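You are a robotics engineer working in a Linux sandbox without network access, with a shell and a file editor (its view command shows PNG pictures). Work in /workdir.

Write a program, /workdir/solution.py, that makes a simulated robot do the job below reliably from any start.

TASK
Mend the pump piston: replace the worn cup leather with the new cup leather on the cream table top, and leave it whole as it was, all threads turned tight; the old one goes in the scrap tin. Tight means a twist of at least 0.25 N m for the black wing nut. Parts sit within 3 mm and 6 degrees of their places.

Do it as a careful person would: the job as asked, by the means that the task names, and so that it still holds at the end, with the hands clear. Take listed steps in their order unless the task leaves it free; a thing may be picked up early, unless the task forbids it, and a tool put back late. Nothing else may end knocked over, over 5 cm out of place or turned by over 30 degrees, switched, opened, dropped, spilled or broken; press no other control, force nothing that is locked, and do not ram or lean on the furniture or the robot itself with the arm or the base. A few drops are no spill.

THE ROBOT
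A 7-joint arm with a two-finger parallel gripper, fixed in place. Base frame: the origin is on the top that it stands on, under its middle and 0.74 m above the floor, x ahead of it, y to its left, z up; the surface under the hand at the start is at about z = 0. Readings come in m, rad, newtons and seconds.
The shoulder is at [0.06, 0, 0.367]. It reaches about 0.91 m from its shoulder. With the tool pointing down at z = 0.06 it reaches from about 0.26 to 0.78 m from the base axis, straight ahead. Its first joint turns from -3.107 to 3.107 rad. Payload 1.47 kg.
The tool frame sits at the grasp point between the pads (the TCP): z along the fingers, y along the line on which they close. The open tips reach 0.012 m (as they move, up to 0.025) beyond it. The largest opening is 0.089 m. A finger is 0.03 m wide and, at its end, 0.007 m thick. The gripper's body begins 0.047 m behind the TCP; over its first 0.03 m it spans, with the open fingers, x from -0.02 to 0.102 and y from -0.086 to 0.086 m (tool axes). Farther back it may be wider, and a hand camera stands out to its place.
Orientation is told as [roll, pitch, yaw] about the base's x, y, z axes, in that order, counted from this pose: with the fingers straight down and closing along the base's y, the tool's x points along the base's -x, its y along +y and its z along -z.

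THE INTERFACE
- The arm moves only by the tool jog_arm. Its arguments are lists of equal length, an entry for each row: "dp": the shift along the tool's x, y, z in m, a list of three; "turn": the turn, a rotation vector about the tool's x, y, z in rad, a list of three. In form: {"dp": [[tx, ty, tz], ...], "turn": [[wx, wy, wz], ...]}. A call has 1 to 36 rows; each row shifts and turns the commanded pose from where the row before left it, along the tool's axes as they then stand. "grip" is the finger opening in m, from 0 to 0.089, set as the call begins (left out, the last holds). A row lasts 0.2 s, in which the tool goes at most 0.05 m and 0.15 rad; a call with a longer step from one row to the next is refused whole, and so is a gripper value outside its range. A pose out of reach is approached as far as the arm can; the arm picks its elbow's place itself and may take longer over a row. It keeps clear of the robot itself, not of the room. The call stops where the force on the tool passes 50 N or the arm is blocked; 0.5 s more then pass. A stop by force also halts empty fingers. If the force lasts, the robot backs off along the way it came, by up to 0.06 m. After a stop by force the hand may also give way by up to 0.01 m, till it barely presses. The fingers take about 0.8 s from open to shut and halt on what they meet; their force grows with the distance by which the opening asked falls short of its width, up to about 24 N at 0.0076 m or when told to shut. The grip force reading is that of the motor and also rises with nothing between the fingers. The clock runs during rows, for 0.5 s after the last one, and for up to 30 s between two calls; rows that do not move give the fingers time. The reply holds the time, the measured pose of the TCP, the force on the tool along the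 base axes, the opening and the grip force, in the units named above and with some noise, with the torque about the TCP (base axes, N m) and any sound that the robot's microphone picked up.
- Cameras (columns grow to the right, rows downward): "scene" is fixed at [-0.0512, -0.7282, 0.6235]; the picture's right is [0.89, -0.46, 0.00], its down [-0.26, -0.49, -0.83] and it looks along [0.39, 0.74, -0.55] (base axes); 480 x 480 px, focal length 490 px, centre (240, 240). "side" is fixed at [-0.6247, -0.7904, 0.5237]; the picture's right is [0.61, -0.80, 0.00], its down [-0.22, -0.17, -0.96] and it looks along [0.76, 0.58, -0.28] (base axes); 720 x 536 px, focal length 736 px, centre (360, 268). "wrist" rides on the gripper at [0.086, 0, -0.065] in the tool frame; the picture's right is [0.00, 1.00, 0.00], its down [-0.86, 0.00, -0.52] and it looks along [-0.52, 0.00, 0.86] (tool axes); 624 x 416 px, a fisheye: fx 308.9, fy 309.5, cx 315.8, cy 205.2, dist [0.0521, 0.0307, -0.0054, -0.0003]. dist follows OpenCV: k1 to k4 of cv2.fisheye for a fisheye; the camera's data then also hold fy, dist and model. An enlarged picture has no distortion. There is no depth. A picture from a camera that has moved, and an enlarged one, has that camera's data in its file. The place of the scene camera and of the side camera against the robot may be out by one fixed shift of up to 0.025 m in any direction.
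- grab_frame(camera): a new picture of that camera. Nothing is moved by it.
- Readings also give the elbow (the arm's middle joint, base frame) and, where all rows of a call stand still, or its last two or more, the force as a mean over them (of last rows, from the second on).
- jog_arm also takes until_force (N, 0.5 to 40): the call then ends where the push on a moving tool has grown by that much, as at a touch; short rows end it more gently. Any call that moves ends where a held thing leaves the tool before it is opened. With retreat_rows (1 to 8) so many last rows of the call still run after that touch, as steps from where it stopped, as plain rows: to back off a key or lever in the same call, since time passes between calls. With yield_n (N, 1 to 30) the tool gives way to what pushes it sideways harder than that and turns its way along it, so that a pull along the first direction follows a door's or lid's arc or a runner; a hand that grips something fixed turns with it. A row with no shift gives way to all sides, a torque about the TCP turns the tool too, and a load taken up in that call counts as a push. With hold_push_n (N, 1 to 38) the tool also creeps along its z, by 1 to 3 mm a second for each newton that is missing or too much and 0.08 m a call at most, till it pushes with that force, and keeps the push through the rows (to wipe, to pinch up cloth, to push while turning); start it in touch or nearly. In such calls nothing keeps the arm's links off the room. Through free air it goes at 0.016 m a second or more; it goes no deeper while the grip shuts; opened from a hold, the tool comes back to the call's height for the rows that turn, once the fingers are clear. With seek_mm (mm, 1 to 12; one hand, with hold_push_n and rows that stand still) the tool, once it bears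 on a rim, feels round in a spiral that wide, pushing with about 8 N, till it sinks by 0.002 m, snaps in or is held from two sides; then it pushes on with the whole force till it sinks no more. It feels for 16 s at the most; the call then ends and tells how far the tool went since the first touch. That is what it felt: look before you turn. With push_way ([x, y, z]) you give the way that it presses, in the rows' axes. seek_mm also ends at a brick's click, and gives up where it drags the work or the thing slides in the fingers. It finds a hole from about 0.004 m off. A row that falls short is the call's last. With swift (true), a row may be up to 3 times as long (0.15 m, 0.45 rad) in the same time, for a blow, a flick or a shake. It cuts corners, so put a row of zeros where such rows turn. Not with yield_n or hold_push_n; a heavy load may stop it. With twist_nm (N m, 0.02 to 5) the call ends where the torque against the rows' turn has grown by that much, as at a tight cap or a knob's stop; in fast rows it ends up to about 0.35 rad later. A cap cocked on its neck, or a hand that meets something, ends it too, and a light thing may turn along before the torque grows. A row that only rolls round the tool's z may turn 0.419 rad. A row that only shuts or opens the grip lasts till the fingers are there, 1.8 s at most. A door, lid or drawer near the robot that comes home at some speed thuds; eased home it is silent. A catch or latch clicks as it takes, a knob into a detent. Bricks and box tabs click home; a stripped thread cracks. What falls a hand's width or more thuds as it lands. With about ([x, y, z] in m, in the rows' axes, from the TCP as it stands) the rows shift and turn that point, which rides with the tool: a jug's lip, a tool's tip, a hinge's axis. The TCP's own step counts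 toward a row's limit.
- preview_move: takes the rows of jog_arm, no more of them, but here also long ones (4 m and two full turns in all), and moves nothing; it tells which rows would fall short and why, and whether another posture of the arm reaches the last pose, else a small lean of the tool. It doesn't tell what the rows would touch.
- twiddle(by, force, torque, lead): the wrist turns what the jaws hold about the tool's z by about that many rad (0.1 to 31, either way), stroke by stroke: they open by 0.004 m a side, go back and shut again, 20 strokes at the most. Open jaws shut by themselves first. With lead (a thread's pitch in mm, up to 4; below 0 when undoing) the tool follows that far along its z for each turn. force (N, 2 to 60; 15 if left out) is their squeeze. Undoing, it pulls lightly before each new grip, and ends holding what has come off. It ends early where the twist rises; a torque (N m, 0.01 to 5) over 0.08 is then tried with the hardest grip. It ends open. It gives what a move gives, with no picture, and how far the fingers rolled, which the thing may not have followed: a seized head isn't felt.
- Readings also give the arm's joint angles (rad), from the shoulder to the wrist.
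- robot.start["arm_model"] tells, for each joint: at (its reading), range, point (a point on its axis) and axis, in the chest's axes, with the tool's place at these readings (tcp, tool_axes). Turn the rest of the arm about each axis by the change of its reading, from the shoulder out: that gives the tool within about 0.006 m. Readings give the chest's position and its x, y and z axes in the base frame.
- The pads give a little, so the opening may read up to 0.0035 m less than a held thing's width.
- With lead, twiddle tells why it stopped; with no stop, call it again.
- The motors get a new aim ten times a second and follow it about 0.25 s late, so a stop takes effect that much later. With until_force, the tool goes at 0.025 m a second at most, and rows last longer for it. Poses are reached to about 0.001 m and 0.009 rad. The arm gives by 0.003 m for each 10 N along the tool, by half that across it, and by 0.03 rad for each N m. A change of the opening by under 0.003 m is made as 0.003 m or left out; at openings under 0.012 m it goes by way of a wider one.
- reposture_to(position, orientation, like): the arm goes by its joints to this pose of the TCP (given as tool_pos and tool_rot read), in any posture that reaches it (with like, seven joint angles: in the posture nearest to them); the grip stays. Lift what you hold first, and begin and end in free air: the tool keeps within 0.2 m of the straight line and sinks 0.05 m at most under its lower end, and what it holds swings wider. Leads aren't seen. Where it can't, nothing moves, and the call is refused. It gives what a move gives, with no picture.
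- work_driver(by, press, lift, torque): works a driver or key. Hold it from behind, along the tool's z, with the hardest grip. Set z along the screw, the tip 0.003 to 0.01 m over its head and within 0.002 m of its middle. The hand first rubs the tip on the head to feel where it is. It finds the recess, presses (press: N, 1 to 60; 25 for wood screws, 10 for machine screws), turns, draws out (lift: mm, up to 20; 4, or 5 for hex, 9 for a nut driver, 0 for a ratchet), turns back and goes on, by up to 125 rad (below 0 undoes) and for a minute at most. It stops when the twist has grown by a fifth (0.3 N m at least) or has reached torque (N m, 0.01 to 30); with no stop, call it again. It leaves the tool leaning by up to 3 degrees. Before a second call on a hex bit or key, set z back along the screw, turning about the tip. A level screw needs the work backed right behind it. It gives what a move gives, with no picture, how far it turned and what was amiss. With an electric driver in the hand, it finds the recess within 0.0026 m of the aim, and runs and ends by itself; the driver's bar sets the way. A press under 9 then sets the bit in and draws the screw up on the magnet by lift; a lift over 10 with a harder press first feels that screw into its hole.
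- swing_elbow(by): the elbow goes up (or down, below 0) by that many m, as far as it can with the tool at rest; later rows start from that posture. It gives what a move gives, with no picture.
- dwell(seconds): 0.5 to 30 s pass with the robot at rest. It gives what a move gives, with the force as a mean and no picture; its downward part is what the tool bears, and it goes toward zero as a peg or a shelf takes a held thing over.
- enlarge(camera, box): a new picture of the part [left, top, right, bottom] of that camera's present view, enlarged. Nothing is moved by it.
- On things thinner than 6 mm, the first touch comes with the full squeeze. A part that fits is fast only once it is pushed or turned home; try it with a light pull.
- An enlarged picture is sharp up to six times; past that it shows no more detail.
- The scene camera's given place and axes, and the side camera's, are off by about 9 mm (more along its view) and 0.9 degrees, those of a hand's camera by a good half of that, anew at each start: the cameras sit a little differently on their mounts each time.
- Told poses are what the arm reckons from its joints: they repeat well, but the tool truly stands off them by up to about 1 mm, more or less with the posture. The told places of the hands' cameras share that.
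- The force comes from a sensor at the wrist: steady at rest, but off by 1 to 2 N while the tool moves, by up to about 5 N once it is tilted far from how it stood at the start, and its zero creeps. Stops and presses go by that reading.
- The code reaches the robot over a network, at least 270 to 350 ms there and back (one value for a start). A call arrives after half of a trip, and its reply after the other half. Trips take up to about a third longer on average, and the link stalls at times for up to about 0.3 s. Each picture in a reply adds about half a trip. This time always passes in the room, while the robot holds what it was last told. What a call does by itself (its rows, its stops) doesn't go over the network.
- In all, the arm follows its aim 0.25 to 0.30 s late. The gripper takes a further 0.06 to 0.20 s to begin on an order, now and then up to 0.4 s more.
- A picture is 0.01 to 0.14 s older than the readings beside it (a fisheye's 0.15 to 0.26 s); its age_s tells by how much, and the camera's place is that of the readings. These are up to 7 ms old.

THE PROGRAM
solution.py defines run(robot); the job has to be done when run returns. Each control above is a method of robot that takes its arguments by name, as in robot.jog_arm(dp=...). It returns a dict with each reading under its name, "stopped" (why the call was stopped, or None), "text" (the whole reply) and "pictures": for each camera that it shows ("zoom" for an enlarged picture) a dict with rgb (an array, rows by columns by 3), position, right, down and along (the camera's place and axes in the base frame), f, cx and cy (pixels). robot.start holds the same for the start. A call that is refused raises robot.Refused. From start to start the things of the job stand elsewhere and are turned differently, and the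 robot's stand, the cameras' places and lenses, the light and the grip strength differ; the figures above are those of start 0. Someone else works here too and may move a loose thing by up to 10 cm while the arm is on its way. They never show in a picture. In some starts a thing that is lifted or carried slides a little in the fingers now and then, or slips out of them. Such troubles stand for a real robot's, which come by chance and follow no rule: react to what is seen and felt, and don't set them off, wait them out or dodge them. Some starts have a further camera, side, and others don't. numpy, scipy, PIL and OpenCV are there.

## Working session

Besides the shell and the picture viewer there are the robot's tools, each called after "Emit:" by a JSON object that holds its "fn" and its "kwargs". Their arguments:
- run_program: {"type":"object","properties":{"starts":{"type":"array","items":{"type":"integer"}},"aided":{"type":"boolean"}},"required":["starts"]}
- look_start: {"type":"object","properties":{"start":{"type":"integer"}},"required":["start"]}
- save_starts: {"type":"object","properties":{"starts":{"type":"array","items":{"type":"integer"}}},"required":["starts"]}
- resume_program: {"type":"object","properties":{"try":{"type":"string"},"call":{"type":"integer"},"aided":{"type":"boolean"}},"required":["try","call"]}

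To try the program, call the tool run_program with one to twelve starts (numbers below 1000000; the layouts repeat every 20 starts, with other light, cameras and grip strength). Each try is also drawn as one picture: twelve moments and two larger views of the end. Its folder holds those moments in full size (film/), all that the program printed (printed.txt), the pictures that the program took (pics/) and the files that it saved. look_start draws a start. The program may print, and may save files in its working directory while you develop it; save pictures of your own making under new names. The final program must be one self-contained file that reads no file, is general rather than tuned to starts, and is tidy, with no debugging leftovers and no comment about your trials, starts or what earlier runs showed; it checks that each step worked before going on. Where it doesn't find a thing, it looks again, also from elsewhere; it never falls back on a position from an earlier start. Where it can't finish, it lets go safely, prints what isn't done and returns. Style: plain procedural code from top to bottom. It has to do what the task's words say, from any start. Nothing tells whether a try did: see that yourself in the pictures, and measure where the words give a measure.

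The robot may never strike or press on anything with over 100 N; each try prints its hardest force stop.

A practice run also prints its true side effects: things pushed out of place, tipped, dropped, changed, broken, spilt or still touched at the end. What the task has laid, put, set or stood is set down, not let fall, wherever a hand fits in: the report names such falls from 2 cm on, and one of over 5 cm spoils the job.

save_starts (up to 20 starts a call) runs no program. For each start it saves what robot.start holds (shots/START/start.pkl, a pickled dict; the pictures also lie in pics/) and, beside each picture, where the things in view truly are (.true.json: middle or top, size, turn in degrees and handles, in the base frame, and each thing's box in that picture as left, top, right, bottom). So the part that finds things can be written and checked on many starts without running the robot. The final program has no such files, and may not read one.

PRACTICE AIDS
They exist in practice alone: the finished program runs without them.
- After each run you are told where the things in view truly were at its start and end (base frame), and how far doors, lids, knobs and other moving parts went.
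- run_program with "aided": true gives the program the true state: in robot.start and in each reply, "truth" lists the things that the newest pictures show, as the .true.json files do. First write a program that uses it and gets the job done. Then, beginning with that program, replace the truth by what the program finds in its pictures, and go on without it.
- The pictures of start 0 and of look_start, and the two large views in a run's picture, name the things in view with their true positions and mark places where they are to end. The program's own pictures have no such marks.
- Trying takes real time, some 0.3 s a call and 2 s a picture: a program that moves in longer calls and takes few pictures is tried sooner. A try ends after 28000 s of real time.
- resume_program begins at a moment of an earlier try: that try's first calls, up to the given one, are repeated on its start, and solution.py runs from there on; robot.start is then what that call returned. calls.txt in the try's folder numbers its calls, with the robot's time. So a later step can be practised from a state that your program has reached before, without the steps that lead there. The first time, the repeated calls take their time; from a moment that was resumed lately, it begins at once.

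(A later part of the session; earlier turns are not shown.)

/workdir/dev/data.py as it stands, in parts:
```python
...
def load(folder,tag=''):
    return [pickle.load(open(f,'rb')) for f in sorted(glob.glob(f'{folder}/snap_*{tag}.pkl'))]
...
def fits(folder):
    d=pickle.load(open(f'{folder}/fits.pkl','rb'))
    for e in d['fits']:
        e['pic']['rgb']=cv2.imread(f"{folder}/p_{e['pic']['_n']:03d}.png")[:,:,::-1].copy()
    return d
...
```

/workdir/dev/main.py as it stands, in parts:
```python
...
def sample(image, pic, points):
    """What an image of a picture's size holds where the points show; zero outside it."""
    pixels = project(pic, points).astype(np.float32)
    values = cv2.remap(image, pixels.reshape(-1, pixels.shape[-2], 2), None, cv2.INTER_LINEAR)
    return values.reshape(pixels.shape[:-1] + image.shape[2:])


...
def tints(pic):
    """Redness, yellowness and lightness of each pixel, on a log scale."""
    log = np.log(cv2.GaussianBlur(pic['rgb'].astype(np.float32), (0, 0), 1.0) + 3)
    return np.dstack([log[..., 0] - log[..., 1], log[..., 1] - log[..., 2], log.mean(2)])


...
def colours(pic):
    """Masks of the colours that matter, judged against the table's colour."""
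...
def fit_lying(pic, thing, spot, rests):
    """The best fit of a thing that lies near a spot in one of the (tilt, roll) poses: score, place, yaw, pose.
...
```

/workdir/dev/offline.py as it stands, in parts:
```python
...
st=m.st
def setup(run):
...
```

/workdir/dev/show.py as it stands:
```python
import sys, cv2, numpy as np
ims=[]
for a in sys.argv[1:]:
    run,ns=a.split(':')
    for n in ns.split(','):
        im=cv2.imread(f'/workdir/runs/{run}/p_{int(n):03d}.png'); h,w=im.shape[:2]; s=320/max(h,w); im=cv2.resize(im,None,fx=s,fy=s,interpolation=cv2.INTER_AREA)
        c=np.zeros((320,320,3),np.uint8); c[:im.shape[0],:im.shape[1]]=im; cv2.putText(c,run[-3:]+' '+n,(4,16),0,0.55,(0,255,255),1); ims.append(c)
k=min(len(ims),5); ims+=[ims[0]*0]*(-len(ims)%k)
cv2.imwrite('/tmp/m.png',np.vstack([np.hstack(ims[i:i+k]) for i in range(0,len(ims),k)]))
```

```bash
cd /workdir && sed -n 820,1175p dev/main.py
```

```text
def take_hold(item):
    """Note how a part sits in the fingers that have shut on it; tell whether they did."""
    if not -0.009 < st.opening - span(item, st.heading) < 0.003:
        return False
    axes = rotation(item.yaw * UP) @ item.rest
    st.hand, st.grip_width, item.fallen = item, st.opening, not proper_grip(item, st.heading)
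    st.grip_middle = (item.place + half_height(item, axes) * UP - st.pos) @ st.axes
    st.grip_axes = st.axes.T @ axes
    return True


def let_go():
    """Open the fingers and lift them clear."""
    st.hand = None
    set_grip(min(st.opening + 0.021, WIDE))
    rise()


def tips_depth(opening, lean):
    """How far the fingers' lowest corner is under the TCP."""
    return tips_beyond(opening) * np.cos(lean) + 0.015 * abs(np.sin(lean))


def grip_pose(item, heading, lean):
    """The TCP position at which the pads' ends take a part."""
    axes = hand_axes(heading, lean)
    if tilt(item) < 0.1:
        pads = item.place + (item.tips + 0.004 + 0.008 * abs(np.sin(lean))) * UP
        return pads - (tips_beyond(item.held) - 0.004) * axes[:, 2]
    # A tumbled part is taken near the pads' corner that is lowest when the part is lowest.
    lift, width = half_height(item, item.rest), span(item, heading) - 0.002
    tcp = item.place + lift * UP - axes @ [0.006 if lift < 0.016 else -0.006, 0, tips_beyond(width) - 0.008]
    return at_height(tcp, max(tcp[2], item.place[2] + 0.0015 + tips_depth(width, lean)))


def grip_stance(item, shun):
    """How to take a part from the table, shunning headings that failed. The nut is taken by its hub, and a
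    tumbled part so that leaning the hand will right it; where there is no room for that, it is taken crosswise,
    to be carried into the open first."""
    def shunned(heading):
        return sum(0.6 * (abs(wrap(heading - other, np.pi)) < 0.4) for other in shun)

    def righting(heading, lean):
        forward = (tilt(item) > 3.1) | (np.sin(item.yaw - heading) > 0)
        turn = np.where(forward, LEAN_RANGE[1] - lean, lean - LEAN_RANGE[0])
        return shunned(heading) + abs(lean) + 4 * np.maximum(min(tilt(item) - 0.3, np.ptp(LEAN_RANGE)) - turn, 0)

    def crosswise(heading, lean):
        return shunned(heading) + 2 * abs(lean) + (0.3 if tilt(item) < 0.1 else 0.8)

    def best(heading, wish):
        headings = None if heading is None else [heading, heading + np.pi]
        return stance(grip_pose(item, heading or 0, 0), hand_spheres(span(item, heading or 0) + 0.016), item,
                      headings, wish)

    if item is not st.nut and not 0.1 < tilt(item) < 3.1:
        return best(None, righting)
    usual, other = (-HUB_FLAT, np.pi / 2) if tilt(item) < 0.1 else (np.pi / 2, 0)
    return min(best(item.yaw + usual, righting), best(item.yaw + other, crosswise), key=lambda choice: choice[2])


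def pick_up(item, shun):
    """Shut the fingers on a part where it lies; tell whether they hold it."""
    heading, lean, awkward = (azimuth(st.rod) - np.pi / 2, 0.0, 0) if on_rod(item) else grip_stance(item, shun)
    shun.append(heading)
    goal = grip_pose(item, heading, lean)
    if not travel(at_height(goal, CARRY), heading, lean, grip=span(item, heading) + 0.016):
        return False
    if awkward < 1:
        move(at_height(goal, min(goal[2] + 0.035, CARRY)), heading, lean)
    feel_to(goal, heading, lean)
    miss = np.linalg.norm(st.pos - goal)
    if miss > (0.012 if item.fallen or tilt(item) > 0.1 else 0.003):
        return False
    if miss < 0.003:
        settle(goal, heading, lean)
    set_grip(0.0)
    return take_hold(item)


def check_grip():
    """See how the part now sits in the fingers; tell whether it was made out."""
    item, across = st.hand, st.axes[:, 1]
    pinch = np.eye(3) - np.outer(across, across) * max(1 - st.opening / item.width, 0)
    middle = st.pos + st.axes @ st.grip_middle
    middle, pitch, score = fit(close_up(middle, 0.052), item, pinch @ st.axes @ st.grip_axes, middle,
                               st.axes.T * [[0.014], [0.001], [0.012]], across, np.arange(-0.6, 0.61, 0.1))
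    if score < 0.3:
        return False
    st.grip_middle, st.grip_axes = (middle - st.pos) @ st.axes, rotation([0, pitch, 0]) @ st.grip_axes
    return True


def level_lean():
    """The lean at which the held part is upright; one that is upside down is turned by leaning forward."""
    x, y, z = st.grip_axes[:, 2]
    return 0.0 if abs(y) > 0.7 else wrap(np.arctan2(x, -z) - 1) + 1


def foot_offset(axes):
    """From the TCP to the held part's foot, with the hand along these axes."""
    return axes @ st.grip_middle - half_height(st.hand, axes @ st.grip_axes) * UP


def foot_height():
    return st.pos[2] + foot_offset(st.axes)[2]


def set_down(spot):
    """Carry the held part to a spot and lower it till it touches; tell whether it was set down there."""
    item = st.hand
    heading, lean, _ = landing(spot)
    goal = spot - foot_offset(hand_axes(heading, lean))
    goal[2] = max(goal[2], spot[2] + tips_depth(st.opening, lean))
    touched = (travel(at_height(goal, CARRY), heading, lean) and move(goal + 0.045 * UP, heading, lean)
               and feel_to(goal - 0.012 * UP, heading, lean))
    if not holding():
        return False
    if not touched or st.pos[2] > goal[2] + 0.011:
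        st.bad_spots.append(spot)
        rise()
        return False
    item.place = spot
    let_go()
    return True


def park():
    """Stand the held part on a free spot of the table."""
    for _ in range(4):
        if set_down(free_spot()):
            return True
        if not holding():
            return False
    raise Unfinished(f'there was no free spot for the {st.hand.name}')


def put_in_tin():
    """Set the held part down in the tin, if the tin is still where it was."""
    return look_at(st.tin, st.tin.place) and holding() and set_down(at_height(st.tin.place, TIN_FLOOR))


def slide_onto_rod(seat, heading):
    """Thread the held part on the rod down to a seat, feeling round where it sticks; tell whether it got there."""
    item = st.hand
    if not (travel(at_height(st.rod, CARRY), heading) and holding() and check_grip()):
        return False
    lean, usual = level_lean(), tips_beyond(item.held) + item.tips - item.height / 2
    if abs(lean) > 0.2 or abs(st.grip_middle[0]) > 0.008 or abs(st.grip_middle[2] - usual) > 0.005:
        return False
    over = st.rod + (ROD_TOP + 0.005) * UP - foot_offset(hand_axes(heading, lean))
    move(over, heading, lean)
    settle(over, heading, lean)
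    if np.linalg.norm(st.pos - over) > 0.004:
        return False
    note_idle()
    for _ in range(5):
        before = foot_height()
        feel_to(st.pos + (seat - 0.004 - before) * UP)
        if not holding() or foot_height() < seat + (0.0015 if item is st.nut else 0.0025):
            break
        if foot_height() > before - 0.002:
            jog([REST] * 3, hold_push_n=7, seek_mm=4, push_way=(-st.axes[2]).tolist())
    if not holding():
        return False
    item.place = at_height(st.rod, foot_height())
    return item.place[2] < seat + (0.0027 if item is st.nut else 0.008)


# ---------------------------------------------------------------- the wing nut

def stroke(angle, count):
    """Rows that turn the nut (anticlockwise from above is positive) and follow its thread."""
    return [[0, 0, -HALF_PITCH * angle / np.pi / count, 0, 0, -angle / count]] * count


def note_idle():
    """Take the present force and torque as those of no load."""
    st.idle_force, st.idle_twist = st.reply.get('mean force', st.reply['force'])[2], st.reply['ft_torque'][2]


def nut_lifts():
    """Pull lightly on the held nut; tell whether it comes up, or else ease off again."""
    low = st.pos[2]
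    for _ in range(5):
        jog([[0, 0, -0.003, 0, 0, 0]] + [REST] * 3)
        if st.reply.get('mean force', st.reply['force'])[2] < st.idle_force - 3:
            jog([[0, 0, 0.002, 0, 0, 0]])
            return False
        if st.pos[2] > low + 0.004:
            break
    return True


def reach_for_nut(heading):
    """Open the fingers, roll round the nut to a heading and centre on it."""
    angle = heading - st.heading
    goal = grip_pose(st.nut, heading, 0.0)
    jog([REST] + [[0, 0, 0, 0, 0, -angle / 9]] * 9, grip=WIDE)
    move(goal, heading, 0.0)
    settle(goal, heading, 0.0)
    note_idle()


def unscrew():
    """Turn the nut off the rod in half turns; tell whether it ended up in the fingers."""
    nut, side = st.nut, azimuth(st.rod)
    end = side + np.pi / 2
    heading = side - 0.6 + wrap(nut.yaw + HUB_FLAT - side + 0.6, np.pi)
    if not travel(at_height(st.rod, CARRY), heading, grip=WIDE) or feel_to(grip_pose(nut, heading, 0.0), heading, 0.0):
        return False
    for _ in range(24):
        reach_for_nut(heading)
        ran = jog([REST] + stroke(end - heading, 10), grip=0.0)
        nut.place, nut.yaw = nut.place + HALF_PITCH * (end - heading) / np.pi * UP, end - HUB_FLAT
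        if not ran or not take_hold(nut):
            return False
        if nut_lifts():
            return True
        st.hand, heading = None, end - np.pi
    raise Unfinished('the wing nut did not come off')


def start_thread(first, last):
    """Press the held nut on the rod and turn it from one heading to another; tell whether its thread has taken."""
    for _ in range(3):
        if not slide_onto_rod(THREAD_START, first):
            return False
        down, angle = -st.axes[2], st.heading - last
        jog([[0, 0, 0, *(down * angle / 26)]] * 26, hold_push_n=5, push_way=down.tolist(),
            about=((at_height(st.rod, st.pos[2]) - st.pos) @ st.axes).tolist())
        if not nut_lifts():
            return True
    return False


def screw_on():
    """Put the held nut on the rod and turn it down tight; tell whether it is."""
    nut, side = st.nut, azimuth(st.rod)
    first, last = side + np.pi / 2, side - np.pi / 2
    wings = st.axes @ st.grip_axes[:, 0]
    offset = wrap(np.arctan2(wings[1], wings[0]) - st.heading, np.pi) - HUB_FLAT
    if not start_thread(first - offset, last - offset):
        return False
    st.hand, nut.place = None, at_height(st.rod, THREAD_START)
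    set_grip(WIDE)
    move(grip_pose(nut, st.heading, 0.0), lean=0.0)
    for _ in range(20):
        nut.place = at_height(st.rod, max(nut.place[2] - HALF_PITCH, nut.seat))
        reach_for_nut(first)
        ran = jog([REST] + stroke(-np.pi, 9 if nut.place[2] > nut.seat + 0.003 else 18), grip=0.0, twist_nm=0.3)
        if abs(st.opening - nut.held) > 0.004:
            return False
        if not ran:
            return tighten()
    raise Unfinished('the wing nut did not run down its thread')


def tighten():
    """Turn on in small steps until the twist stays over the mark."""
    firm = 0
    for _ in range(30):
        jog([[0, 0, 0, 0, 0, 0.015 if firm else 0.04]])
        firm = firm + 1 if st.reply['ft_torque'][2] - st.idle_twist > TIGHT else 0
        if firm == 2:
            let_go()
            return True
    return False


def fit_on_rod():
    """Put the held part in its place on the rod; tell whether it got there."""
    item = st.hand
    if item is st.nut:
        return screw_on()
    if not slide_onto_rod(item.seat, azimuth(st.rod) - np.pi / 2):
        return False
    let_go()
    return True


# ---------------------------------------------------------------- the job

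def seated(item):
    return on_rod(item) and abs(item.place[2] - item.seat) < 0.003


def parked(item):
    return not on_rod(item) and tilt(item) < 0.1


def in_tin(item):
    return over_tin(item.place)


def bring(item, put, arrived):
    """Take a part from wherever it is and put it somewhere, until a look shows that it has arrived."""
    shun, done = [], False
    for _ in range(14):
        if put is put_in_tin:
            locate(st.tin)
        locate(item, doubtful=len(shun) % 4 == 3)
        if done and arrived(item):
            return
        taken = unscrew() if item is st.nut and on_rod(item) else pick_up(item, shun)
        if taken:
            shun.clear()
            rise()
        done = holding() and not item.fallen and put()
        if holding():
            rise()
            park()
        elif st.pos[2] < CARRY - 0.005:
            let_go()
    raise Unfinished(f'the {item.name} could not be put in its place')


def stop_safely():
    """Stand down whatever is held and take the hand away."""
    try:
        if holding():
            rise()
            park()
    except (Unfinished, st.robot.Refused):
        feel_to(at_height(st.pos, 0.02))
    set_grip(WIDE)
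    rise(HIGH)


def run(robot):
    st.robot, st.hand, st.mount, st.bad_spots, st.explored = robot, None, np.zeros(6), [], NEARBY
    note(robot.start)
    eye, axes = camera(robot.start['pictures']['wrist'], st.mount)
    st.camera_shift, st.camera_axes = (eye - st.pos) @ st.axes, st.axes.T @ axes
    make_things()
    steps = [(item, park, parked, 'taken off') for item in (st.nut, st.keeper, st.upper, st.spacer)]
    steps += [(st.worn, put_in_tin, in_tin, 'put in the scrap tin')]
    steps += [(item, fit_on_rod, seated, 'fitted') for item in (st.new, st.spacer, st.upper, st.keeper)]
    steps += [(st.nut, fit_on_rod, seated, 'screwed on tight')]
    try:
        take_working_posture(azimuth(st.pos))
        find_everything()
        while steps:
            bring(*steps[0][:3])
            steps.pop(0)
        rise(HIGH)
        print('The piston is mended.')
    except (Unfinished, robot.Refused) as reason:
        stop_safely()
        print(f'Stopped: {reason}. Not done:', '; '.join(f'{step[0].name} {step[3]}' for step in steps))
```

```bash
cd /workdir && cat dev/offline.py && cat dev/harness6.py && cat dev/build.sh && ls runs | tail -30 && cat dev/brief.py
```

```text
import sys,pickle,cv2,numpy as np,time
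sys.path.insert(0,'/workdir/dev')
import main as m
st=m.st
def setup(run):
    d=pickle.load(open(f'/workdir/runs/{run}/fits.pkl','rb'))
    pics=[dict(e['pic'],rgb=cv2.imread(f"/workdir/runs/{run}/p_{e['pic']['_n']:03d}.png")[:,:,::-1].copy()) for e in d['fits'] if 'out' not in e][:5]
    st.hand,st.bad_spots,st.mount,st.rod=None,[],d['mount'],d['rod']
    m.make_things(); m.learn_table_colour(pics); m.map_room(pics)
    for item in (st.nut,st.keeper,st.upper,st.spacer,st.worn): item.place=st.rod+item.seat*m.UP
    for thing in (st.tin,st.new): thing.place=m.sightings(thing,pics,m.SHOULDER,0.86)[0]
    st.tin.yaw=[e['out'][1] for e in d['fits'] if e.get('name')=='scrap tin'][0]
    return pics
def hold(item,lean=0.0):
    st.hand=item; st.grip_axes=m.hand_axes(0,lean).T

# ================= practice only: let parts fall off the rod's top =================
_bring6, _park6, _check6, _tin6 = bring, park, check_grip, put_in_tin
_S = dict(k=-1, plan=None)
def _fumble():
    if _S['k'] in _S['plan'] and apart(st.pos, st.rod) < 0.01:
        _S['plan'].remove(_S['k']); a = _S['rng'].uniform(0, 6.28); r = _S['rng'].uniform(0.002, 0.012)
        _log('      FUMBLE', st.hand.name, r)
        move(st.pos + r * np.array([np.cos(a), np.sin(a), 0])); set_grip(WIDE)
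        st.hand.place, st.hand.fallen, st.hand = at_height(st.rod, 0), True, None
        return True
def park(): return not _fumble() and _park6()
def put_in_tin(): return not _fumble() and _tin6()
def check_grip(): return not _fumble() and _check6()
def bring(item, put, arrived):
    if _S['plan'] is None:
        _S['rng'] = np.random.default_rng(int(abs(st.mount[0]) * 1e9))
        _S['plan'] = [int(_S['rng'].choice([0, 1, 1, 2, 3, 3, 4])), int(_S['rng'].choice([5, 6, 6, 7, 8, 8, 9]))]
    _S['k'] += 1
    _bring6(item, put, arrived)
#!/bin/bash
cd /workdir
{ cat dev/main.py; echo; echo "_TRACED = '''bring locate look_at look_on_rod grip_stance pick_up check_grip take_hold set_down park put_in_tin slide_onto_rod unscrew screw_on start_thread tighten nut_lifts measure_piston sightings candidates free_spot stop_safely'''.split()"; cat dev/logger.py; } > solution.py
python3 -m py_compile solution.py && wc -l dev/main.py
048_start342
048_start343
048_start344
048_start345
048_start346
048_start347
048_start348
048_start352
048_start354
048_start358
049_start400
049_start401
049_start402
049_start403
049_start404
049_start405
049_start406
049_start407
049_start408
049_start409
049_start410
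049_start411
050_start354
050_start400
050_start402
050_start403
050_start406
050_start407
050_start409
050_start411
"""brief.py run from to [all]: compact log between two call numbers (best fit per picture, stopped calls)."""
import sys,re
f=f'/workdir/runs/{sys.argv[1]}/log.txt'; a,b=int(sys.argv[2]),int(sys.argv[3]); full=len(sys.argv)>4
n=0;best=None;out=[]
def flush():
    global best
    if best: out.append(best[1]); best=None
for l in open(f):
    s=l.strip()
    m=re.match(r'(FIT )?#(\d+)',s)
    if m: n=int(m[2])
    if not a<=n<=b or 'landing' in s: continue
    if s.startswith('FIT'):
        sc=float(re.search(r'score (\S+)',s)[1])
        if best is None or sc>best[0]: best=(sc,re.sub(r", None|'",'',s)[:170])
        continue
    flush()
    if s.startswith('#'):
        if full or 'STOP' in s or 'short' in s or 'reach' in s:
            s=re.sub(r'; the commanded pose.*','',s).replace('the force on the tool changed by as much as was asked','touch').replace('stopped in ','').replace(', ',' ')
            s=re.sub(r' M \S+','',s); s=re.sub(r'^(#\d+) \S+',r'\1',s).replace("'until_force': ",'uf').replace("'",'')
            out.append(s[:260])
    elif s.startswith('>') and not re.match('>(bring|set_down|slide)',s): continue
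    elif re.match(r'<(locate|candidates|look_at True|park|free_spot|bring)',s): continue
    else: out.append(s[:140])
print('\n'.join(out))
```

```bash
cd /workdir && python3 dev/brief.py 050_start403 180 230 all | cut -c1-200; cat dev/onrod.py
```

```text
#180 2  [0.3906 -0.0998 0.0713] [0.0 0.0 1.278] F [0.3 -0.3 0.3] w 0.0716 q [-0.4 0.3 0.1 2.7 -0.1 0.2 1.6]
#181 2 {grip: 0.0} [0.3908 -0.0995 0.0718] [-0.003 0.005 1.278] F [-0.23 0.15 2.19] w 0.0508 q [-0.4 0.2 0.1 2.7 -0.1 0.2 1.7]
<take_hold True foot [0.0003, 0.0, 0.0231] lean 0.005
<pick_up True
#182 4  [0.3899 -0.0995 0.1795] [-0.003 0.005 1.278] F [-0.1 0.0 -0.3] w 0.0504 q [-0.4 -0.1 0.1 2.7 0.0 0.6 1.6]
FUMBLE worn leather 0.010681531001635321
#183 2  [0.4 -0.1038 0.179] [-0.003 0.005 1.276] F [0.0 0.3 0.0] w 0.0504 q [-0.4 -0.1 0.1 2.6 0.0 0.6 1.6]
#184 2 {grip: 0.072} [0.3999 -0.1037 0.179] [-0.003 0.005 1.278] F [-0.12 0.37 0.1] w 0.0716 q [-0.4 -0.1 0.1 2.6 0.0 0.6 1.6]  heard: thud
#185 22  [0.3367 0.2145 0.2211] [-0.003 0.002 -2.334] F [-0.1 0.3 0.4] w 0.0716 q [0.3 -0.2 0.3 2.6 0.1 0.8 -0.2]
FIT #186 [0.3359, 0.2134, 0.0175] tilt 0.00 ang 2.046 score 0.89 (scrap tin, [0.335, 0.213, 0.018], -63.0, 0)
#187 22  [0.3906 -0.1013 0.1802] [0.002 -0.004 1.276] F [-0.1 0.3 0.3] w 0.0716 q [-0.5 -0.1 0.2 2.7 0.0 0.6 1.5]
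FIT #188 [0.3933, -0.0912, 0.0173] tilt 0.00 ang 0.000 score 0.39 (valve cage, [0.39, -0.1, 0.028], -90.0, 0)
<look_on_rod False
<look_at False
#189 14 {grip: 0.089} [0.4338 -0.1109 0.3201] [0.004 0.3 2.852] F [-0.2 0.2 -0.2] w 0.0887 q [-0.2 -0.5 -0.1 2.6 -0.1 0.7 0.1]
<sightings [[0.4407, -0.1139, 0.0]]
#191 5  [0.4131 -0.1146 0.1799] [0.0 0.145 -3.133] F [0.0 0.1 0.0] w 0.0887 q [-0.1 -0.1 -0.3 2.7 0.0 0.4 -0.4]
FIT #192 [0.4502, -0.1077, 0.0112] tilt 0.15 ang 0.477 score 0.65 (worn cup leather, [0.449, -0.108, 0.013], 158.0, 167)
<look_at False
#193 16  [0.3912 -0.1004 0.1799] [-0.011 -0.002 1.278] F [0.1 0.3 0.0] w 0.0887 q [-0.3 -0.1 -0.0 2.7 -0.0 0.6 1.6]
FIT #194 [0.3933, -0.0914, 0.0181] tilt 0.00 ang 0.000 score 0.39 (valve cage, [0.39, -0.1, 0.028], -90.0, 0)
<look_on_rod False
<look_at False
#195 5  [0.3915 -0.1 0.3201] [0.002 0.0 1.277] F [0.0 0.4 0.0] w 0.0887 q [-0.3 -0.4 -0.0 2.5 -0.0 1.1 1.6]
#196 14 {grip: 0.089} [0.1522 -0.4099 0.4205] [0.004 0.547 1.792] F [-0.1 0.3 0.2] w 0.0887 q [-0.6 -0.8 -0.6 2.5 -0.7 0.9 0.5]
#198 8 {grip: 0.089} [0.3766 -0.276 0.4199] [0.002 0.552 2.424] F [0.0 0.2 0.1] w 0.0887 q [-0.1 -0.7 -0.5 2.5 -0.5 0.8 0.4]
#200 8 {grip: 0.089} [0.4776 -0.0378 0.4204] [-0.004 0.552 3.051] F [-0.3 0.1 0.3] w 0.0887 q [0.3 -0.6 -0.3 2.5 -0.4 0.7 0.3]
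#202 8 {grip: 0.089} [0.42 0.2161 0.4196] [0.0 0.548 -2.599] F [0.0 0.5 0.5] w 0.0887 q [0.7 -0.6 -0.2 2.5 -0.2 0.7 0.1]
#204 8 {grip: 0.089} [0.2241 0.3869 0.4197] [0.007 0.547 -1.974] F [-0.2 -0.1 0.4] w 0.0887 q [1.1 -0.6 0.0 2.5 0.0 0.7 -0.0]
<sightings [[0.832, 0.108, 0.0], [0.44, -0.116, 0.0], [0.836, -0.084, 0.0], [0.816, 0.056, 0.0]]
#206 21  [0.4137 -0.1154 0.1776] [0.0 0.149 -3.133] F [-0.1 0.3 0.2] w 0.0887 q [0.4 -0.2 -0.7 2.7 -0.1 0.4 -0.3]
FIT #207 [0.4497, -0.1075, 0.0112] tilt 0.15 ang 0.584 score 0.66 (worn cup leather, [0.449, -0.108, 0.013], 158.0, 167)
<look_at False
#208 5  [0.414 -0.1157 0.3197] [-0.005 0.145 -3.136] F [0.2 0.3 0.2] w 0.0887 q [0.3 -0.5 -0.6 2.5 -0.3 1.0 -0.1]
#209 12 {uf10} [0.7703 -0.0269 0.32] [-0.002 0.454 2.433] F [0.0 0.5 0.4] w 0.0887 q [0.4 0.7 -0.6 1.4 0.1 0.8 0.7]
#210 5  [0.769 -0.0272 0.1796] [0.002 0.448 2.433] F [-0.1 -0.1 0.3] w 0.0887 q [0.4 0.9 -0.5 1.5 0.1 0.6 0.8]
FIT #211 [0.8266, -0.0661, 0.0282] tilt 1.50 ang 1.567 score 0.71 (worn cup leather, [0.449, -0.108, 0.013], 158.0, 167)
<look_at False
#212 8 {uf10} [0.7607 0.0513 0.1807] [-0.003 0.297 -3.068] F [-0.2 0.1 0.2] w 0.0887 q [0.1 0.8 -0.1 1.5 0.1 0.6 -0.1]
FIT #213 [0.8131, 0.0685, 0.028] tilt 1.57 ang 4.713 score 0.56 (black wing nut, [0.427, 0.055, 0.01], 66.0, 0)
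<look_at False
#214 6  [0.7594 0.0595 0.1798] [0.005 0.454 -2.552] F [0.3 0.0 0.6] w 0.0887 q [-0.2 0.7 0.3 1.6 0.2 0.4 -0.7]
FIT #215 [0.8263, 0.1188, 0.0285] tilt 1.65 ang 4.712 score 0.55 (black wing nut, [0.427, 0.055, 0.01], 66.0, 0)
<look_at False
#216 5  [0.7603 0.0597 0.3199] [-0.005 0.45 -2.55] F [-0.2 0.3 0.1] w 0.0887 q [-0.2 0.6 0.3 1.5 0.2 0.8 -0.7]
#217 35 {grip: 0.089} [-0.0055 0.519 0.4175] [0.0 0.55 -1.444] F [0.2 -0.1 0.1] w 0.0887 q [0.7 -0.4 0.9 2.2 0.5 0.6 -0.4]
#219 13 {grip: 0.089} [0.3829 0.4061 0.4208] [0.0 0.555 -2.244] F [-0.3 0.4 0.3] w 0.0887 q [0.3 -0.3 0.6 2.2 0.3 0.6 -0.2]
#221 10 {grip: 0.089} [0.5645 0.1291 0.4214] [0.007 0.546 -2.883] F [0.0 0.2 0.4] w 0.0887 q [-0.1 -0.2 0.3 2.2 0.1 0.6 -0.1]
#223 10 {grip: 0.089} [0.5366 -0.2025 0.4198] [-0.002 0.548 2.737] F [0.1 0.5 0.3] w 0.0887 q [-0.4 -0.2 0.0 2.2 0.0 0.6 -0.0]
#225 10 {grip: 0.089} [0.3187 -0.4506 0.4195] [-0.002 0.552 2.093] F [0.0 0.2 0.0] w 0.0887 q [-0.8 -0.2 -0.3 2.2 -0.1 0.6 0.1]
#227 13 {grip: 0.089} [-0.1084 -0.4899 0.4206] [0.002 0.552 1.237] F [-0.1 0.3 -0.1] w 0.0887 q [-1.3 -0.3 -0.6 2.2 -0.3 0.6 0.2]
<sightings [[0.82, 0.148, 0.0], [0.82, 0.076, 0.0], [0.436, -0.108, 0.0]]
#229 36 {uf10} [0.6297 -0.1064 0.3358] [0.0 0.339 2.953] F [-0.3 0.4 0.4] w 0.0887 q [-1.2 0.3 1.1 2.0 -0.4 0.7 0.3]
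#230 7 {uf10} [0.7641 0.072 0.3215] [0.0 0.304 -3.046] F [-0.1 0.7 0.3] w 0.0887 q [-0.4 0.8 0.9 1.3 -0.7 1.1 0.3]
"""Scores of the on-rod look with the part there and not there, over logged runs."""
import sys, pickle, glob, cv2, numpy as np
from multiprocessing import Pool
sys.path.insert(0,'/workdir/dev')
import main as M
st=M.st; UP=M.UP
def one(d):
    cv2.setNumThreads(1)
    try: D=pickle.load(open(d+'/fits.pkl','rb'))
    except Exception: return []
    if D['rod'] is None: return []
    M.make_things(); st.mount,st.rod=D['mount'],D['rod']
    load=lambda p: dict(p,rgb=cv2.imread(f"{d}/p_{p['_n']:03d}.png")[:,:,::-1].copy())
    M.learn_table_colour([load(e['pic']) for e in D['fits'] if 'out' not in e][:5])
    by={p.name:p for p in st.parts}
    nxt={'iron keeper':st.nut,'upper leather':st.keeper,'brass spacer':st.upper,'worn leather':st.spacer,'new leather':st.spacer}
    out=[]
    for f in D['fits']:
        if f.get('name') not in by or M.apart(f['guess'],st.rod)>1e-6 or abs(np.linalg.norm(f['spans'][0])-0.001)>1e-9: continue
        pic=load(f['pic']); masks=M.colours(pic)
        good=f['out'][2]>0.55
        for item,kind in [(by[f['name']],'pos' if good else 'unk')]+([(nxt[f['name']],'neg')] if good and f['name'] in nxt else []):
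            guess=st.rod+(item.seat+M.ROD_TOP+item.height)/2*UP
            mid,yaw,score=M.fit(pic,item,np.eye(3),guess,M.box(0.001,(M.ROD_TOP-item.seat)/2),UP,np.arange(0,np.pi,0.1) if item is st.nut else (0.0,))
            inside=mid+0.75*item.views[0][-1]
            out.append((d[5:],pic['_n'],item.name,f['name'],kind,score,mid[2]-item.height/2-item.seat,float(M.sample(masks[item.colour],pic,inside).mean())))
    return out
if __name__=='__main__':
    runs=sorted(glob.glob('runs/02[89]_*')+glob.glob('runs/04[4568]_*'))
    R=sum(Pool(6).map(one,runs),[]); pickle.dump(R,open('/tmp/onrod.pkl','wb'))
    for key in sorted({r[2:5] for r in R}):
        a=np.array([r[5:] for r in R if r[2:5]==key]); q=lambda v: np.round(np.percentile(v,[0,5,50,95,100]),3).tolist()
        print(key,len(a),'\n   score',q(a[:,0]),'dz',q(a[:,1]),'fill',q(a[:,2]))
```

```bash
cd /workdir && cat > /tmp/t1.py <<'E'
import sys; sys.path.insert(0,'/workdir/dev')
from offline import *
run='050_start403'
setup(run)
d=pickle.load(open(f'/workdir/runs/{run}/fits.pkl','rb'))
e=[e for e in d['fits'] if e['pic']['_n']==192][0]
pic=dict(e['pic'],rgb=cv2.imread(f"/workdir/runs/{run}/p_192.png")[:,:,::-1].copy())
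spot=np.array([0.4407,-0.1139,0])
for rests in ([(0,0)],[(np.pi,0)],[(np.pi/2,0)],[(0.15,0)],[(2.85,0)],[(3.0,0)]):
    print(rests,m.fit_lying(pic,st.worn,spot,rests)[:3])
t=m.tints(pic); masks=m.colours(pic)
mid=np.array([0.449,-0.108,0.013])
inside=mid+0.75*st.worn.views[0][-1]
v=m.sample(t,pic,inside)
tab=np.median(t[masks['table']>0],0)
print(st.table,tab,np.percentile((v-tab)/[m.CREAM,m.CREAM,1],[5,25,50,75,95],axis=0))
im=np.hstack([pic['rgb'][:,:,::-1],np.dstack([masks['dark']*255]*3).astype(np.uint8)])
cv2.imwrite('/tmp/m.png',im)
E
python3 /tmp/t1.py
```

```text
[(0, 0)] (np.float64(0.30415413816076864), array([ 0.45014205, -0.1082133 ,  0.        ]), np.float64(0.0))
[(3.141592653589793, 0)] (np.float64(0.2186246629339621), array([ 0.45090232, -0.10835448,  0.        ]), np.float64(0.0))
[(1.5707963267948966, 0)] (np.float64(0.1005811307536355), array([ 0.43172685, -0.13335408,  0.        ]), np.float64(1.7702676718982646))
[(0.15, 0)] (np.float64(0.3909730148709585), array([ 0.4501809 , -0.10774434,  0.        ]), np.float64(0.4771570119640231))
[(2.85, 0)] (np.float64(0.3595231468098419), array([ 0.4500997 , -0.10791648,  0.        ]), np.float64(4.254569904171988))
[(3.0, 0)] (np.float64(0.3580659559925614), array([ 0.45009123, -0.10786858,  0.        ]), np.float64(3.9861003082007955))
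(np.float32(0.14110798), np.float32(0.3053276)) [0.14896727 0.31372213 4.343206  ] [[ 0.09348452 -0.70856905 -0.99767003]
 [ 0.14987933 -0.63514564 -0.91446304]
 [ 0.18186799 -0.57217199 -0.8463217 ]
 [ 0.22140968 -0.52989873 -0.80803555]
 [ 0.27034381 -0.45860916 -0.74914122]]
```

View /tmp/m.png

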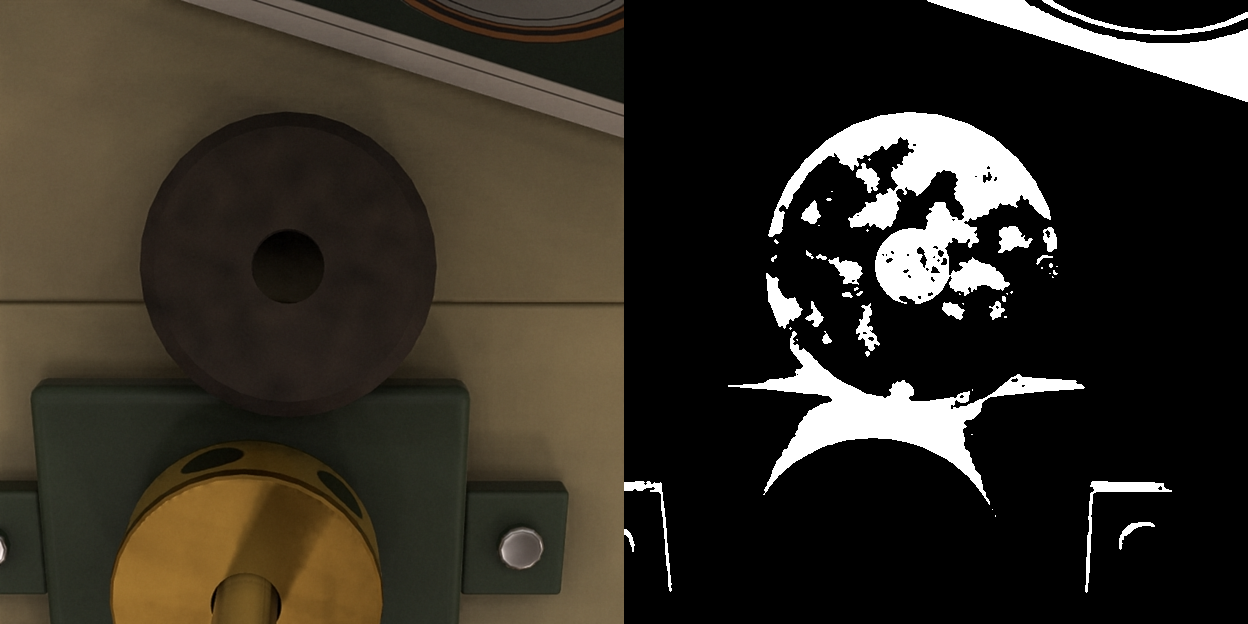

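```bash
cd /workdir && (time python3 dev/onrod.py) 2>&1 | grep -A1 "worn" ; sed -i 's/dark=(light < -0.9) \& (red < 1.1) \& (yellow < 0.4))/dark=(light < np.where(table, -0.9, -0.5)) \& (red < 1.1) \& (yellow < 0.4))/' dev/main.py && grep -n "dark=" dev/main.py && python3 dev/onrod.py | grep -A1 "worn"
```

```text
('brass spacer', 'worn leather', 'neg') 71 
   score [0.314, 0.345, 0.427, 0.588, 0.605] dz [-0.004, -0.001, 0.011, 0.018, 0.019] fill [0.0, 0.0, 0.0, 0.0, 0.0]
--
('worn leather', 'worn leather', 'pos') 71 
   score [0.651, 0.667, 0.713, 0.762, 0.784] dz [-0.0, 0.0, 0.001, 0.001, 0.002] fill [0.693, 0.767, 0.912, 0.944, 0.958]
427:                 dark=(light < np.where(table, -0.9, -0.5)) & (red < 1.1) & (yellow < 0.4))
('brass spacer', 'worn leather', 'neg') 71 
   score [0.314, 0.345, 0.427, 0.588, 0.605] dz [-0.004, -0.001, 0.011, 0.018, 0.019] fill [0.0, 0.0, 0.0, 0.0, 0.0]
--
('worn leather', 'worn leather', 'pos') 71 
   score [0.651, 0.667, 0.713, 0.762, 0.784] dz [-0.0, 0.0, 0.001, 0.001, 0.002] fill [0.889, 0.896, 0.915, 0.955, 0.972]
```

```bash
cd /workdir && cat dev/logger.py | head -80; python3 dev/brief.py 050_start403 229 330 | cut -c1-200 | head -60; ls runs/050_start403 | head; grep -i leaflet runs/050_start403/*.txt | head
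```

```text
# ================= development logging =================
import pickle as _pk, traceback as _tb, time as _tm
_L = []
_N = [0]
def _log(*a):
    with open('log.txt', 'a') as f: f.write(' '.join(str(x) for x in a) + '\n')
def _r(x, k=4):
    if isinstance(x, SimpleNamespace): return x.name
    if isinstance(x, (float, np.floating)): return round(float(x), k)
    if isinstance(x, np.ndarray): return np.round(x, k).tolist() if x.size < 10 else '...'
    if isinstance(x, (list, tuple)): return [_r(v, k) for v in x] if len(x) < 8 else '...'
    if isinstance(x, dict): return 'pic'
    if callable(x): return getattr(x, '__name__', 'f')
    return x
class _Robot:
    def __init__(s, r): s._r = r; s.start = r.start; s.Refused = r.Refused
    def __getattr__(s, n):
        def call(**kw):
            _N[0] += 1
            try: r = getattr(s._r, n)(**kw)
            except s._r.Refused as e:
                _N[0] -= 1; _log('      REFUSED', n, {k: _r(v, 2) for k, v in kw.items()}, str(e)[:400]); raise
            if r.get('pictures'):
                for p in r['pictures'].values(): p['_n'] = _N[0]; p['_truth'] = r.get('truth'); p['_hand'] = st.hand.name if st.hand else None
            else:
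                snd = [l[:200] for l in r['text'].split('\n') if 'sound' in l or 'heard' in l or ('short' in l and not r['stopped'])]
                _log('      #%d' % _N[0], r.get('time'), len(kw.get('dp', [])), {k: _r(v, 3) for k, v in kw.items() if k not in ('dp', 'turn', 'push_way', 'like', 'position', 'orientation')} or '', r['tool_pos'], r['tool_rot'], 'F', r.get('mean force', r['force']), 'M', r['ft_torque'][2], 'w', r['gripper_width'], 'q', np.round(r['joint angles'], 1).tolist(), ('STOP ' + r['stopped'][:110]) if r['stopped'] else '', *snd)
            return r
        return call
_D = [0]
def _trace(name):
    f = globals()[name]
    def g(*a, **k):
        _log('  ' * _D[0] + '>' + name, _r(list(a)))
        _D[0] += 1
        try: out = f(*a, **k)
        finally: _D[0] -= 1
        _log('  ' * _D[0] + '<' + name, _r(out), ('foot %s lean %.3f' % (_r(st.grip_middle), level_lean())) if name in ('check_grip', 'take_hold') and st.hand else '')
        return out
    g.__name__ = name
    globals()[name] = g
for _n in _TRACED:
    if _n in globals(): _trace(_n)
_fit = fit
def _keep(pic): return {k: v for k, v in pic.items() if k not in ('rgb', 'edges')}
def fit(pic, thing, axes, guess, spans, pivot=UP, angles=(0.0,)):
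    t = _tm.process_time()
    out = _fit(pic, thing, axes, guess, spans, pivot, angles)
    tr = [x for x in pic.get('_truth') or [] if 'leaflet' not in x['name']]
    c = lambda x: np.array(x.get('centre', x.get('top')))
    near = sorted(tr, key=lambda x: np.linalg.norm(c(x) - out[0]))[:1]
    tl = np.arccos(np.clip(axes[2, 2], -1, 1))
    if out[2] > 0.35 or tl < 0.05: _log('  ' * _D[0] + 'FIT #%d' % pic['_n'], _r(out[0]), 'tilt %.2f ang %.3f score %.2f' % (tl, *out[1:]), *[(x['name'], c(x).tolist(), x.get('yaw'), x.get('tilt')) for x in near])
    _L.append(dict(pic=_keep(pic), name=thing.name, lying=axes, guess=guess, spans=spans, axis=pivot, angles=angles, out=out, mount=st.mount.copy(), pos=st.pos, axes=st.axes, opening=st.opening))
    if not pic.get('_saved'): cv2.imwrite('p_%03d.png' % pic['_n'], pic['rgb'][:, :, ::-1]); pic['_saved'] = 1
    return out
_picture = picture
def picture():
    pic = _picture()
    _L.append(dict(pic={k: v for k, v in pic.items() if k != 'rgb'}, mount=st.mount.copy(), pos=st.pos, axes=st.axes))
    cv2.imwrite('p_%03d.png' % pic['_n'], pic['rgb'][:, :, ::-1])
    return pic
_run = run
def run(robot):
    try: _run(_Robot(robot))
    except Exception: print(_tb.format_exc()[-900:])
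    _pk.dump(dict(fits=_L, table=getattr(st, 'table', None), rod=getattr(st, 'rod', None), mount=st.mount), open('fits.pkl', 'wb'))
    print('t', st.reply['time'])
FIT #232 [0.814, 0.0842, 0.028] tilt 1.57 ang 4.725 score 0.51 (black wing nut, [0.427, 0.055, 0.01], 66.0, 0)
<look_at False
FIT #235 [0.8254, 0.1333, 0.0282] tilt 1.50 ang 1.580 score 0.53 (black wing nut, [0.427, 0.055, 0.01], 66.0, 0)
<look_at False
FIT #239 [0.3933, -0.0929, 0.0206] tilt 0.00 ang 0.000 score 0.38 (valve cage, [0.39, -0.1, 0.028], -90.0, 0)
<look_on_rod False
<look_at False
<stop_safely None
calls.txt
film
film.png
fits.pkl
log.txt
p_004.png
p_006.png
p_008.png
p_010.png
p_012.png
```

```bash
cd /workdir && cat > /tmp/t2.py <<'E'
import sys; sys.path.insert(0,'/workdir/dev')
from offline import *
for run in ('050_start403','050_start400','050_start402'):
    d=pickle.load(open(f'/workdir/runs/{run}/fits.pkl','rb'))
    last=None
    for e in d['fits']:
        for t in e['pic'].get('_truth') or []:
            if 'leaflet' in t['name']:
                k={a:b for a,b in t.items() if a not in('box','boxes','name')}
                k=str({a:b for a,b in k.items() if a in ('centre','top','size','yaw','tilt')})
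                if k!=last: print(run,e['pic']['_n'],k); last=k
E
python3 /tmp/t2.py; python3 dev/show.py 050_start403:190,200,202,221
```

```text
050_start403 8 {'centre': [0.602, -0.066, 0.133], 'size': [0.42, 0.193, 0.265], 'yaw': -106.0, 'tilt': 0}
050_start403 186 {'centre': [0.603, -0.066, 0.133], 'size': [0.42, 0.193, 0.265], 'yaw': -106.0, 'tilt': 0}
050_start403 211 {'centre': [0.599, -0.064, 0.133], 'size': [0.42, 0.193, 0.265], 'yaw': -105.0, 'tilt': 0}
050_start403 213 {'centre': [0.591, -0.059, 0.133], 'size': [0.42, 0.193, 0.265], 'yaw': -103.0, 'tilt': 0}
050_start403 215 {'centre': [0.588, -0.058, 0.133], 'size': [0.42, 0.193, 0.265], 'yaw': -102.0, 'tilt': 0}
050_start403 222 {'centre': [0.587, -0.058, 0.133], 'size': [0.42, 0.193, 0.265], 'yaw': -102.0, 'tilt': 0}
050_start403 239 {'centre': [0.587, -0.057, 0.133], 'size': [0.42, 0.193, 0.265], 'yaw': -102.0, 'tilt': 0}
050_start400 6 {'centre': [0.555, -0.252, 0.133], 'size': [0.42, 0.193, 0.265], 'yaw': -97.0, 'tilt': 0}
050_start400 314 {'centre': [0.558, -0.252, 0.133], 'size': [0.42, 0.193, 0.265], 'yaw': -97.0, 'tilt': 0}
050_start402 5 {'centre': [0.309, -0.44, 0.133], 'size': [0.42, 0.193, 0.265], 'yaw': -134.0, 'tilt': 0}
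050_start402 167 {'centre': [0.31, -0.441, 0.133], 'size': [0.42, 0.193, 0.265], 'yaw': -134.0, 'tilt': 0}
050_start402 184 {'centre': [0.311, -0.441, 0.133], 'size': [0.42, 0.193, 0.265], 'yaw': -134.0, 'tilt': 0}[ WARN:0@0.013] global loadsave.cpp:275 findDecoder imread_('/workdir/runs/050_start403/p_200.png'): can't open/read file: check file path/integrity
Traceback (most recent call last):
  File "/workdir/dev/show.py", line 6, in <module>
    im=cv2.imread(f'/workdir/runs/{run}/p_{int(n):03d}.png'); h,w=im.shape[:2]; s=320/max(h,w); im=cv2.resize(im,None,fx=s,fy=s,interpolation=cv2.INTER_AREA)
                                                                  ^^^^^^^^
AttributeError: 'NoneType' object has no attribute 'shape'
```

View /tmp/m.png

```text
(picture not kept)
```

```bash
cd /workdir; ls dev; cat dev/harness4.py 2>/dev/null | head -60
```

```text
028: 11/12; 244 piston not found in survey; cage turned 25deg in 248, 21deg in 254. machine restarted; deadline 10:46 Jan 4
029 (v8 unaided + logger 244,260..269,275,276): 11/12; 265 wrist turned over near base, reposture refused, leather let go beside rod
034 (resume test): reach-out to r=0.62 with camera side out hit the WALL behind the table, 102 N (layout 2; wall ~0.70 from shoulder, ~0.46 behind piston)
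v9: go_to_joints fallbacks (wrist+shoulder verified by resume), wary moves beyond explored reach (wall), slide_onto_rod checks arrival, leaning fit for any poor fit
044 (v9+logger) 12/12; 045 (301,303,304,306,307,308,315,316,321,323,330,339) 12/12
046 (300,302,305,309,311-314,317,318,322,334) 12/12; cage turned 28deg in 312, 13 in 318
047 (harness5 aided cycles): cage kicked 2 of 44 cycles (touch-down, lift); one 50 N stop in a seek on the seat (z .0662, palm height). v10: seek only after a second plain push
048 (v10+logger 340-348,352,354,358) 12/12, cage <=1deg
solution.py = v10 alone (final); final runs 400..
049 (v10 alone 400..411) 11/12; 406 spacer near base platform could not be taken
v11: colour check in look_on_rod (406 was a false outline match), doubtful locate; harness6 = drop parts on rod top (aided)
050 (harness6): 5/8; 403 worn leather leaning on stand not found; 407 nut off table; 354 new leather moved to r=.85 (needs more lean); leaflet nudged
base.py
brief.py
build.sh
build_resume.sh
build_tip.sh
cage.py
cagelog.py
data.py
drops.py
fk.py
harness.py
harness2.py
harness3.py
harness4.py
harness5.py
harness6.py
lg.sh
logger.py
main.py
main_v1.py
main_v10.py
main_v11.py
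main_v2.py
main_v3.py
main_v4.py
main_v5.py
main_v6.py
main_v7.py
main_v8.py
main_v9.py
mont.py
motion.py
offline.py
onrod.py
seeks.py
show.py
strip.py
summ.py
surveys.py
t_fill.py
t_fill2.py
tilts.py
vis.py

# ================= practice only: stand the nut beside the piston, wings across the way to it =================
def _go(robot):
    global grip_stance, landing
    st.robot, st.hand, st.mount, st.bad_spots = robot, None, np.zeros(6), []
    note(robot.start)
    eye, axes = camera(robot.start['pictures']['wrist'], st.mount)
    st.camera_shift, st.camera_axes = (eye - st.pos) @ st.axes, st.axes.T @ axes
    make_things(); take_working_posture(azimuth(st.pos)); find_everything()
    nut = st.nut
    bring(nut, park, parked)
    keep = grip_stance, landing
    side = azimuth(st.rod)
    grip_stance = lambda item, shun: (side + wrap(nut.yaw + np.pi / 2 - side, np.pi), 0.0, 0)
    print('crosswise pick', pick_up(nut, []), st.opening)
    rise()
    ways = side + np.array([-2.2, -1.9, 1.9, 2.2])
    spots = st.rod + 0.085 * np.c_[np.cos(ways), np.sin(ways), 0 * ways]
    k = np.argmax(np.minimum(seen_clear(spots, 2, 0.0), apart(spots, st.new.place) - 0.03))
    landing = lambda spot: (ways[k], 0.0, 0)
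    print('set down', holding() and set_down(spots[k]))
    grip_stance, landing = keep
    nut.fallen = True
    bring(nut, fit_on_rod, seated)
    rise(HIGH)
_run = _go
```

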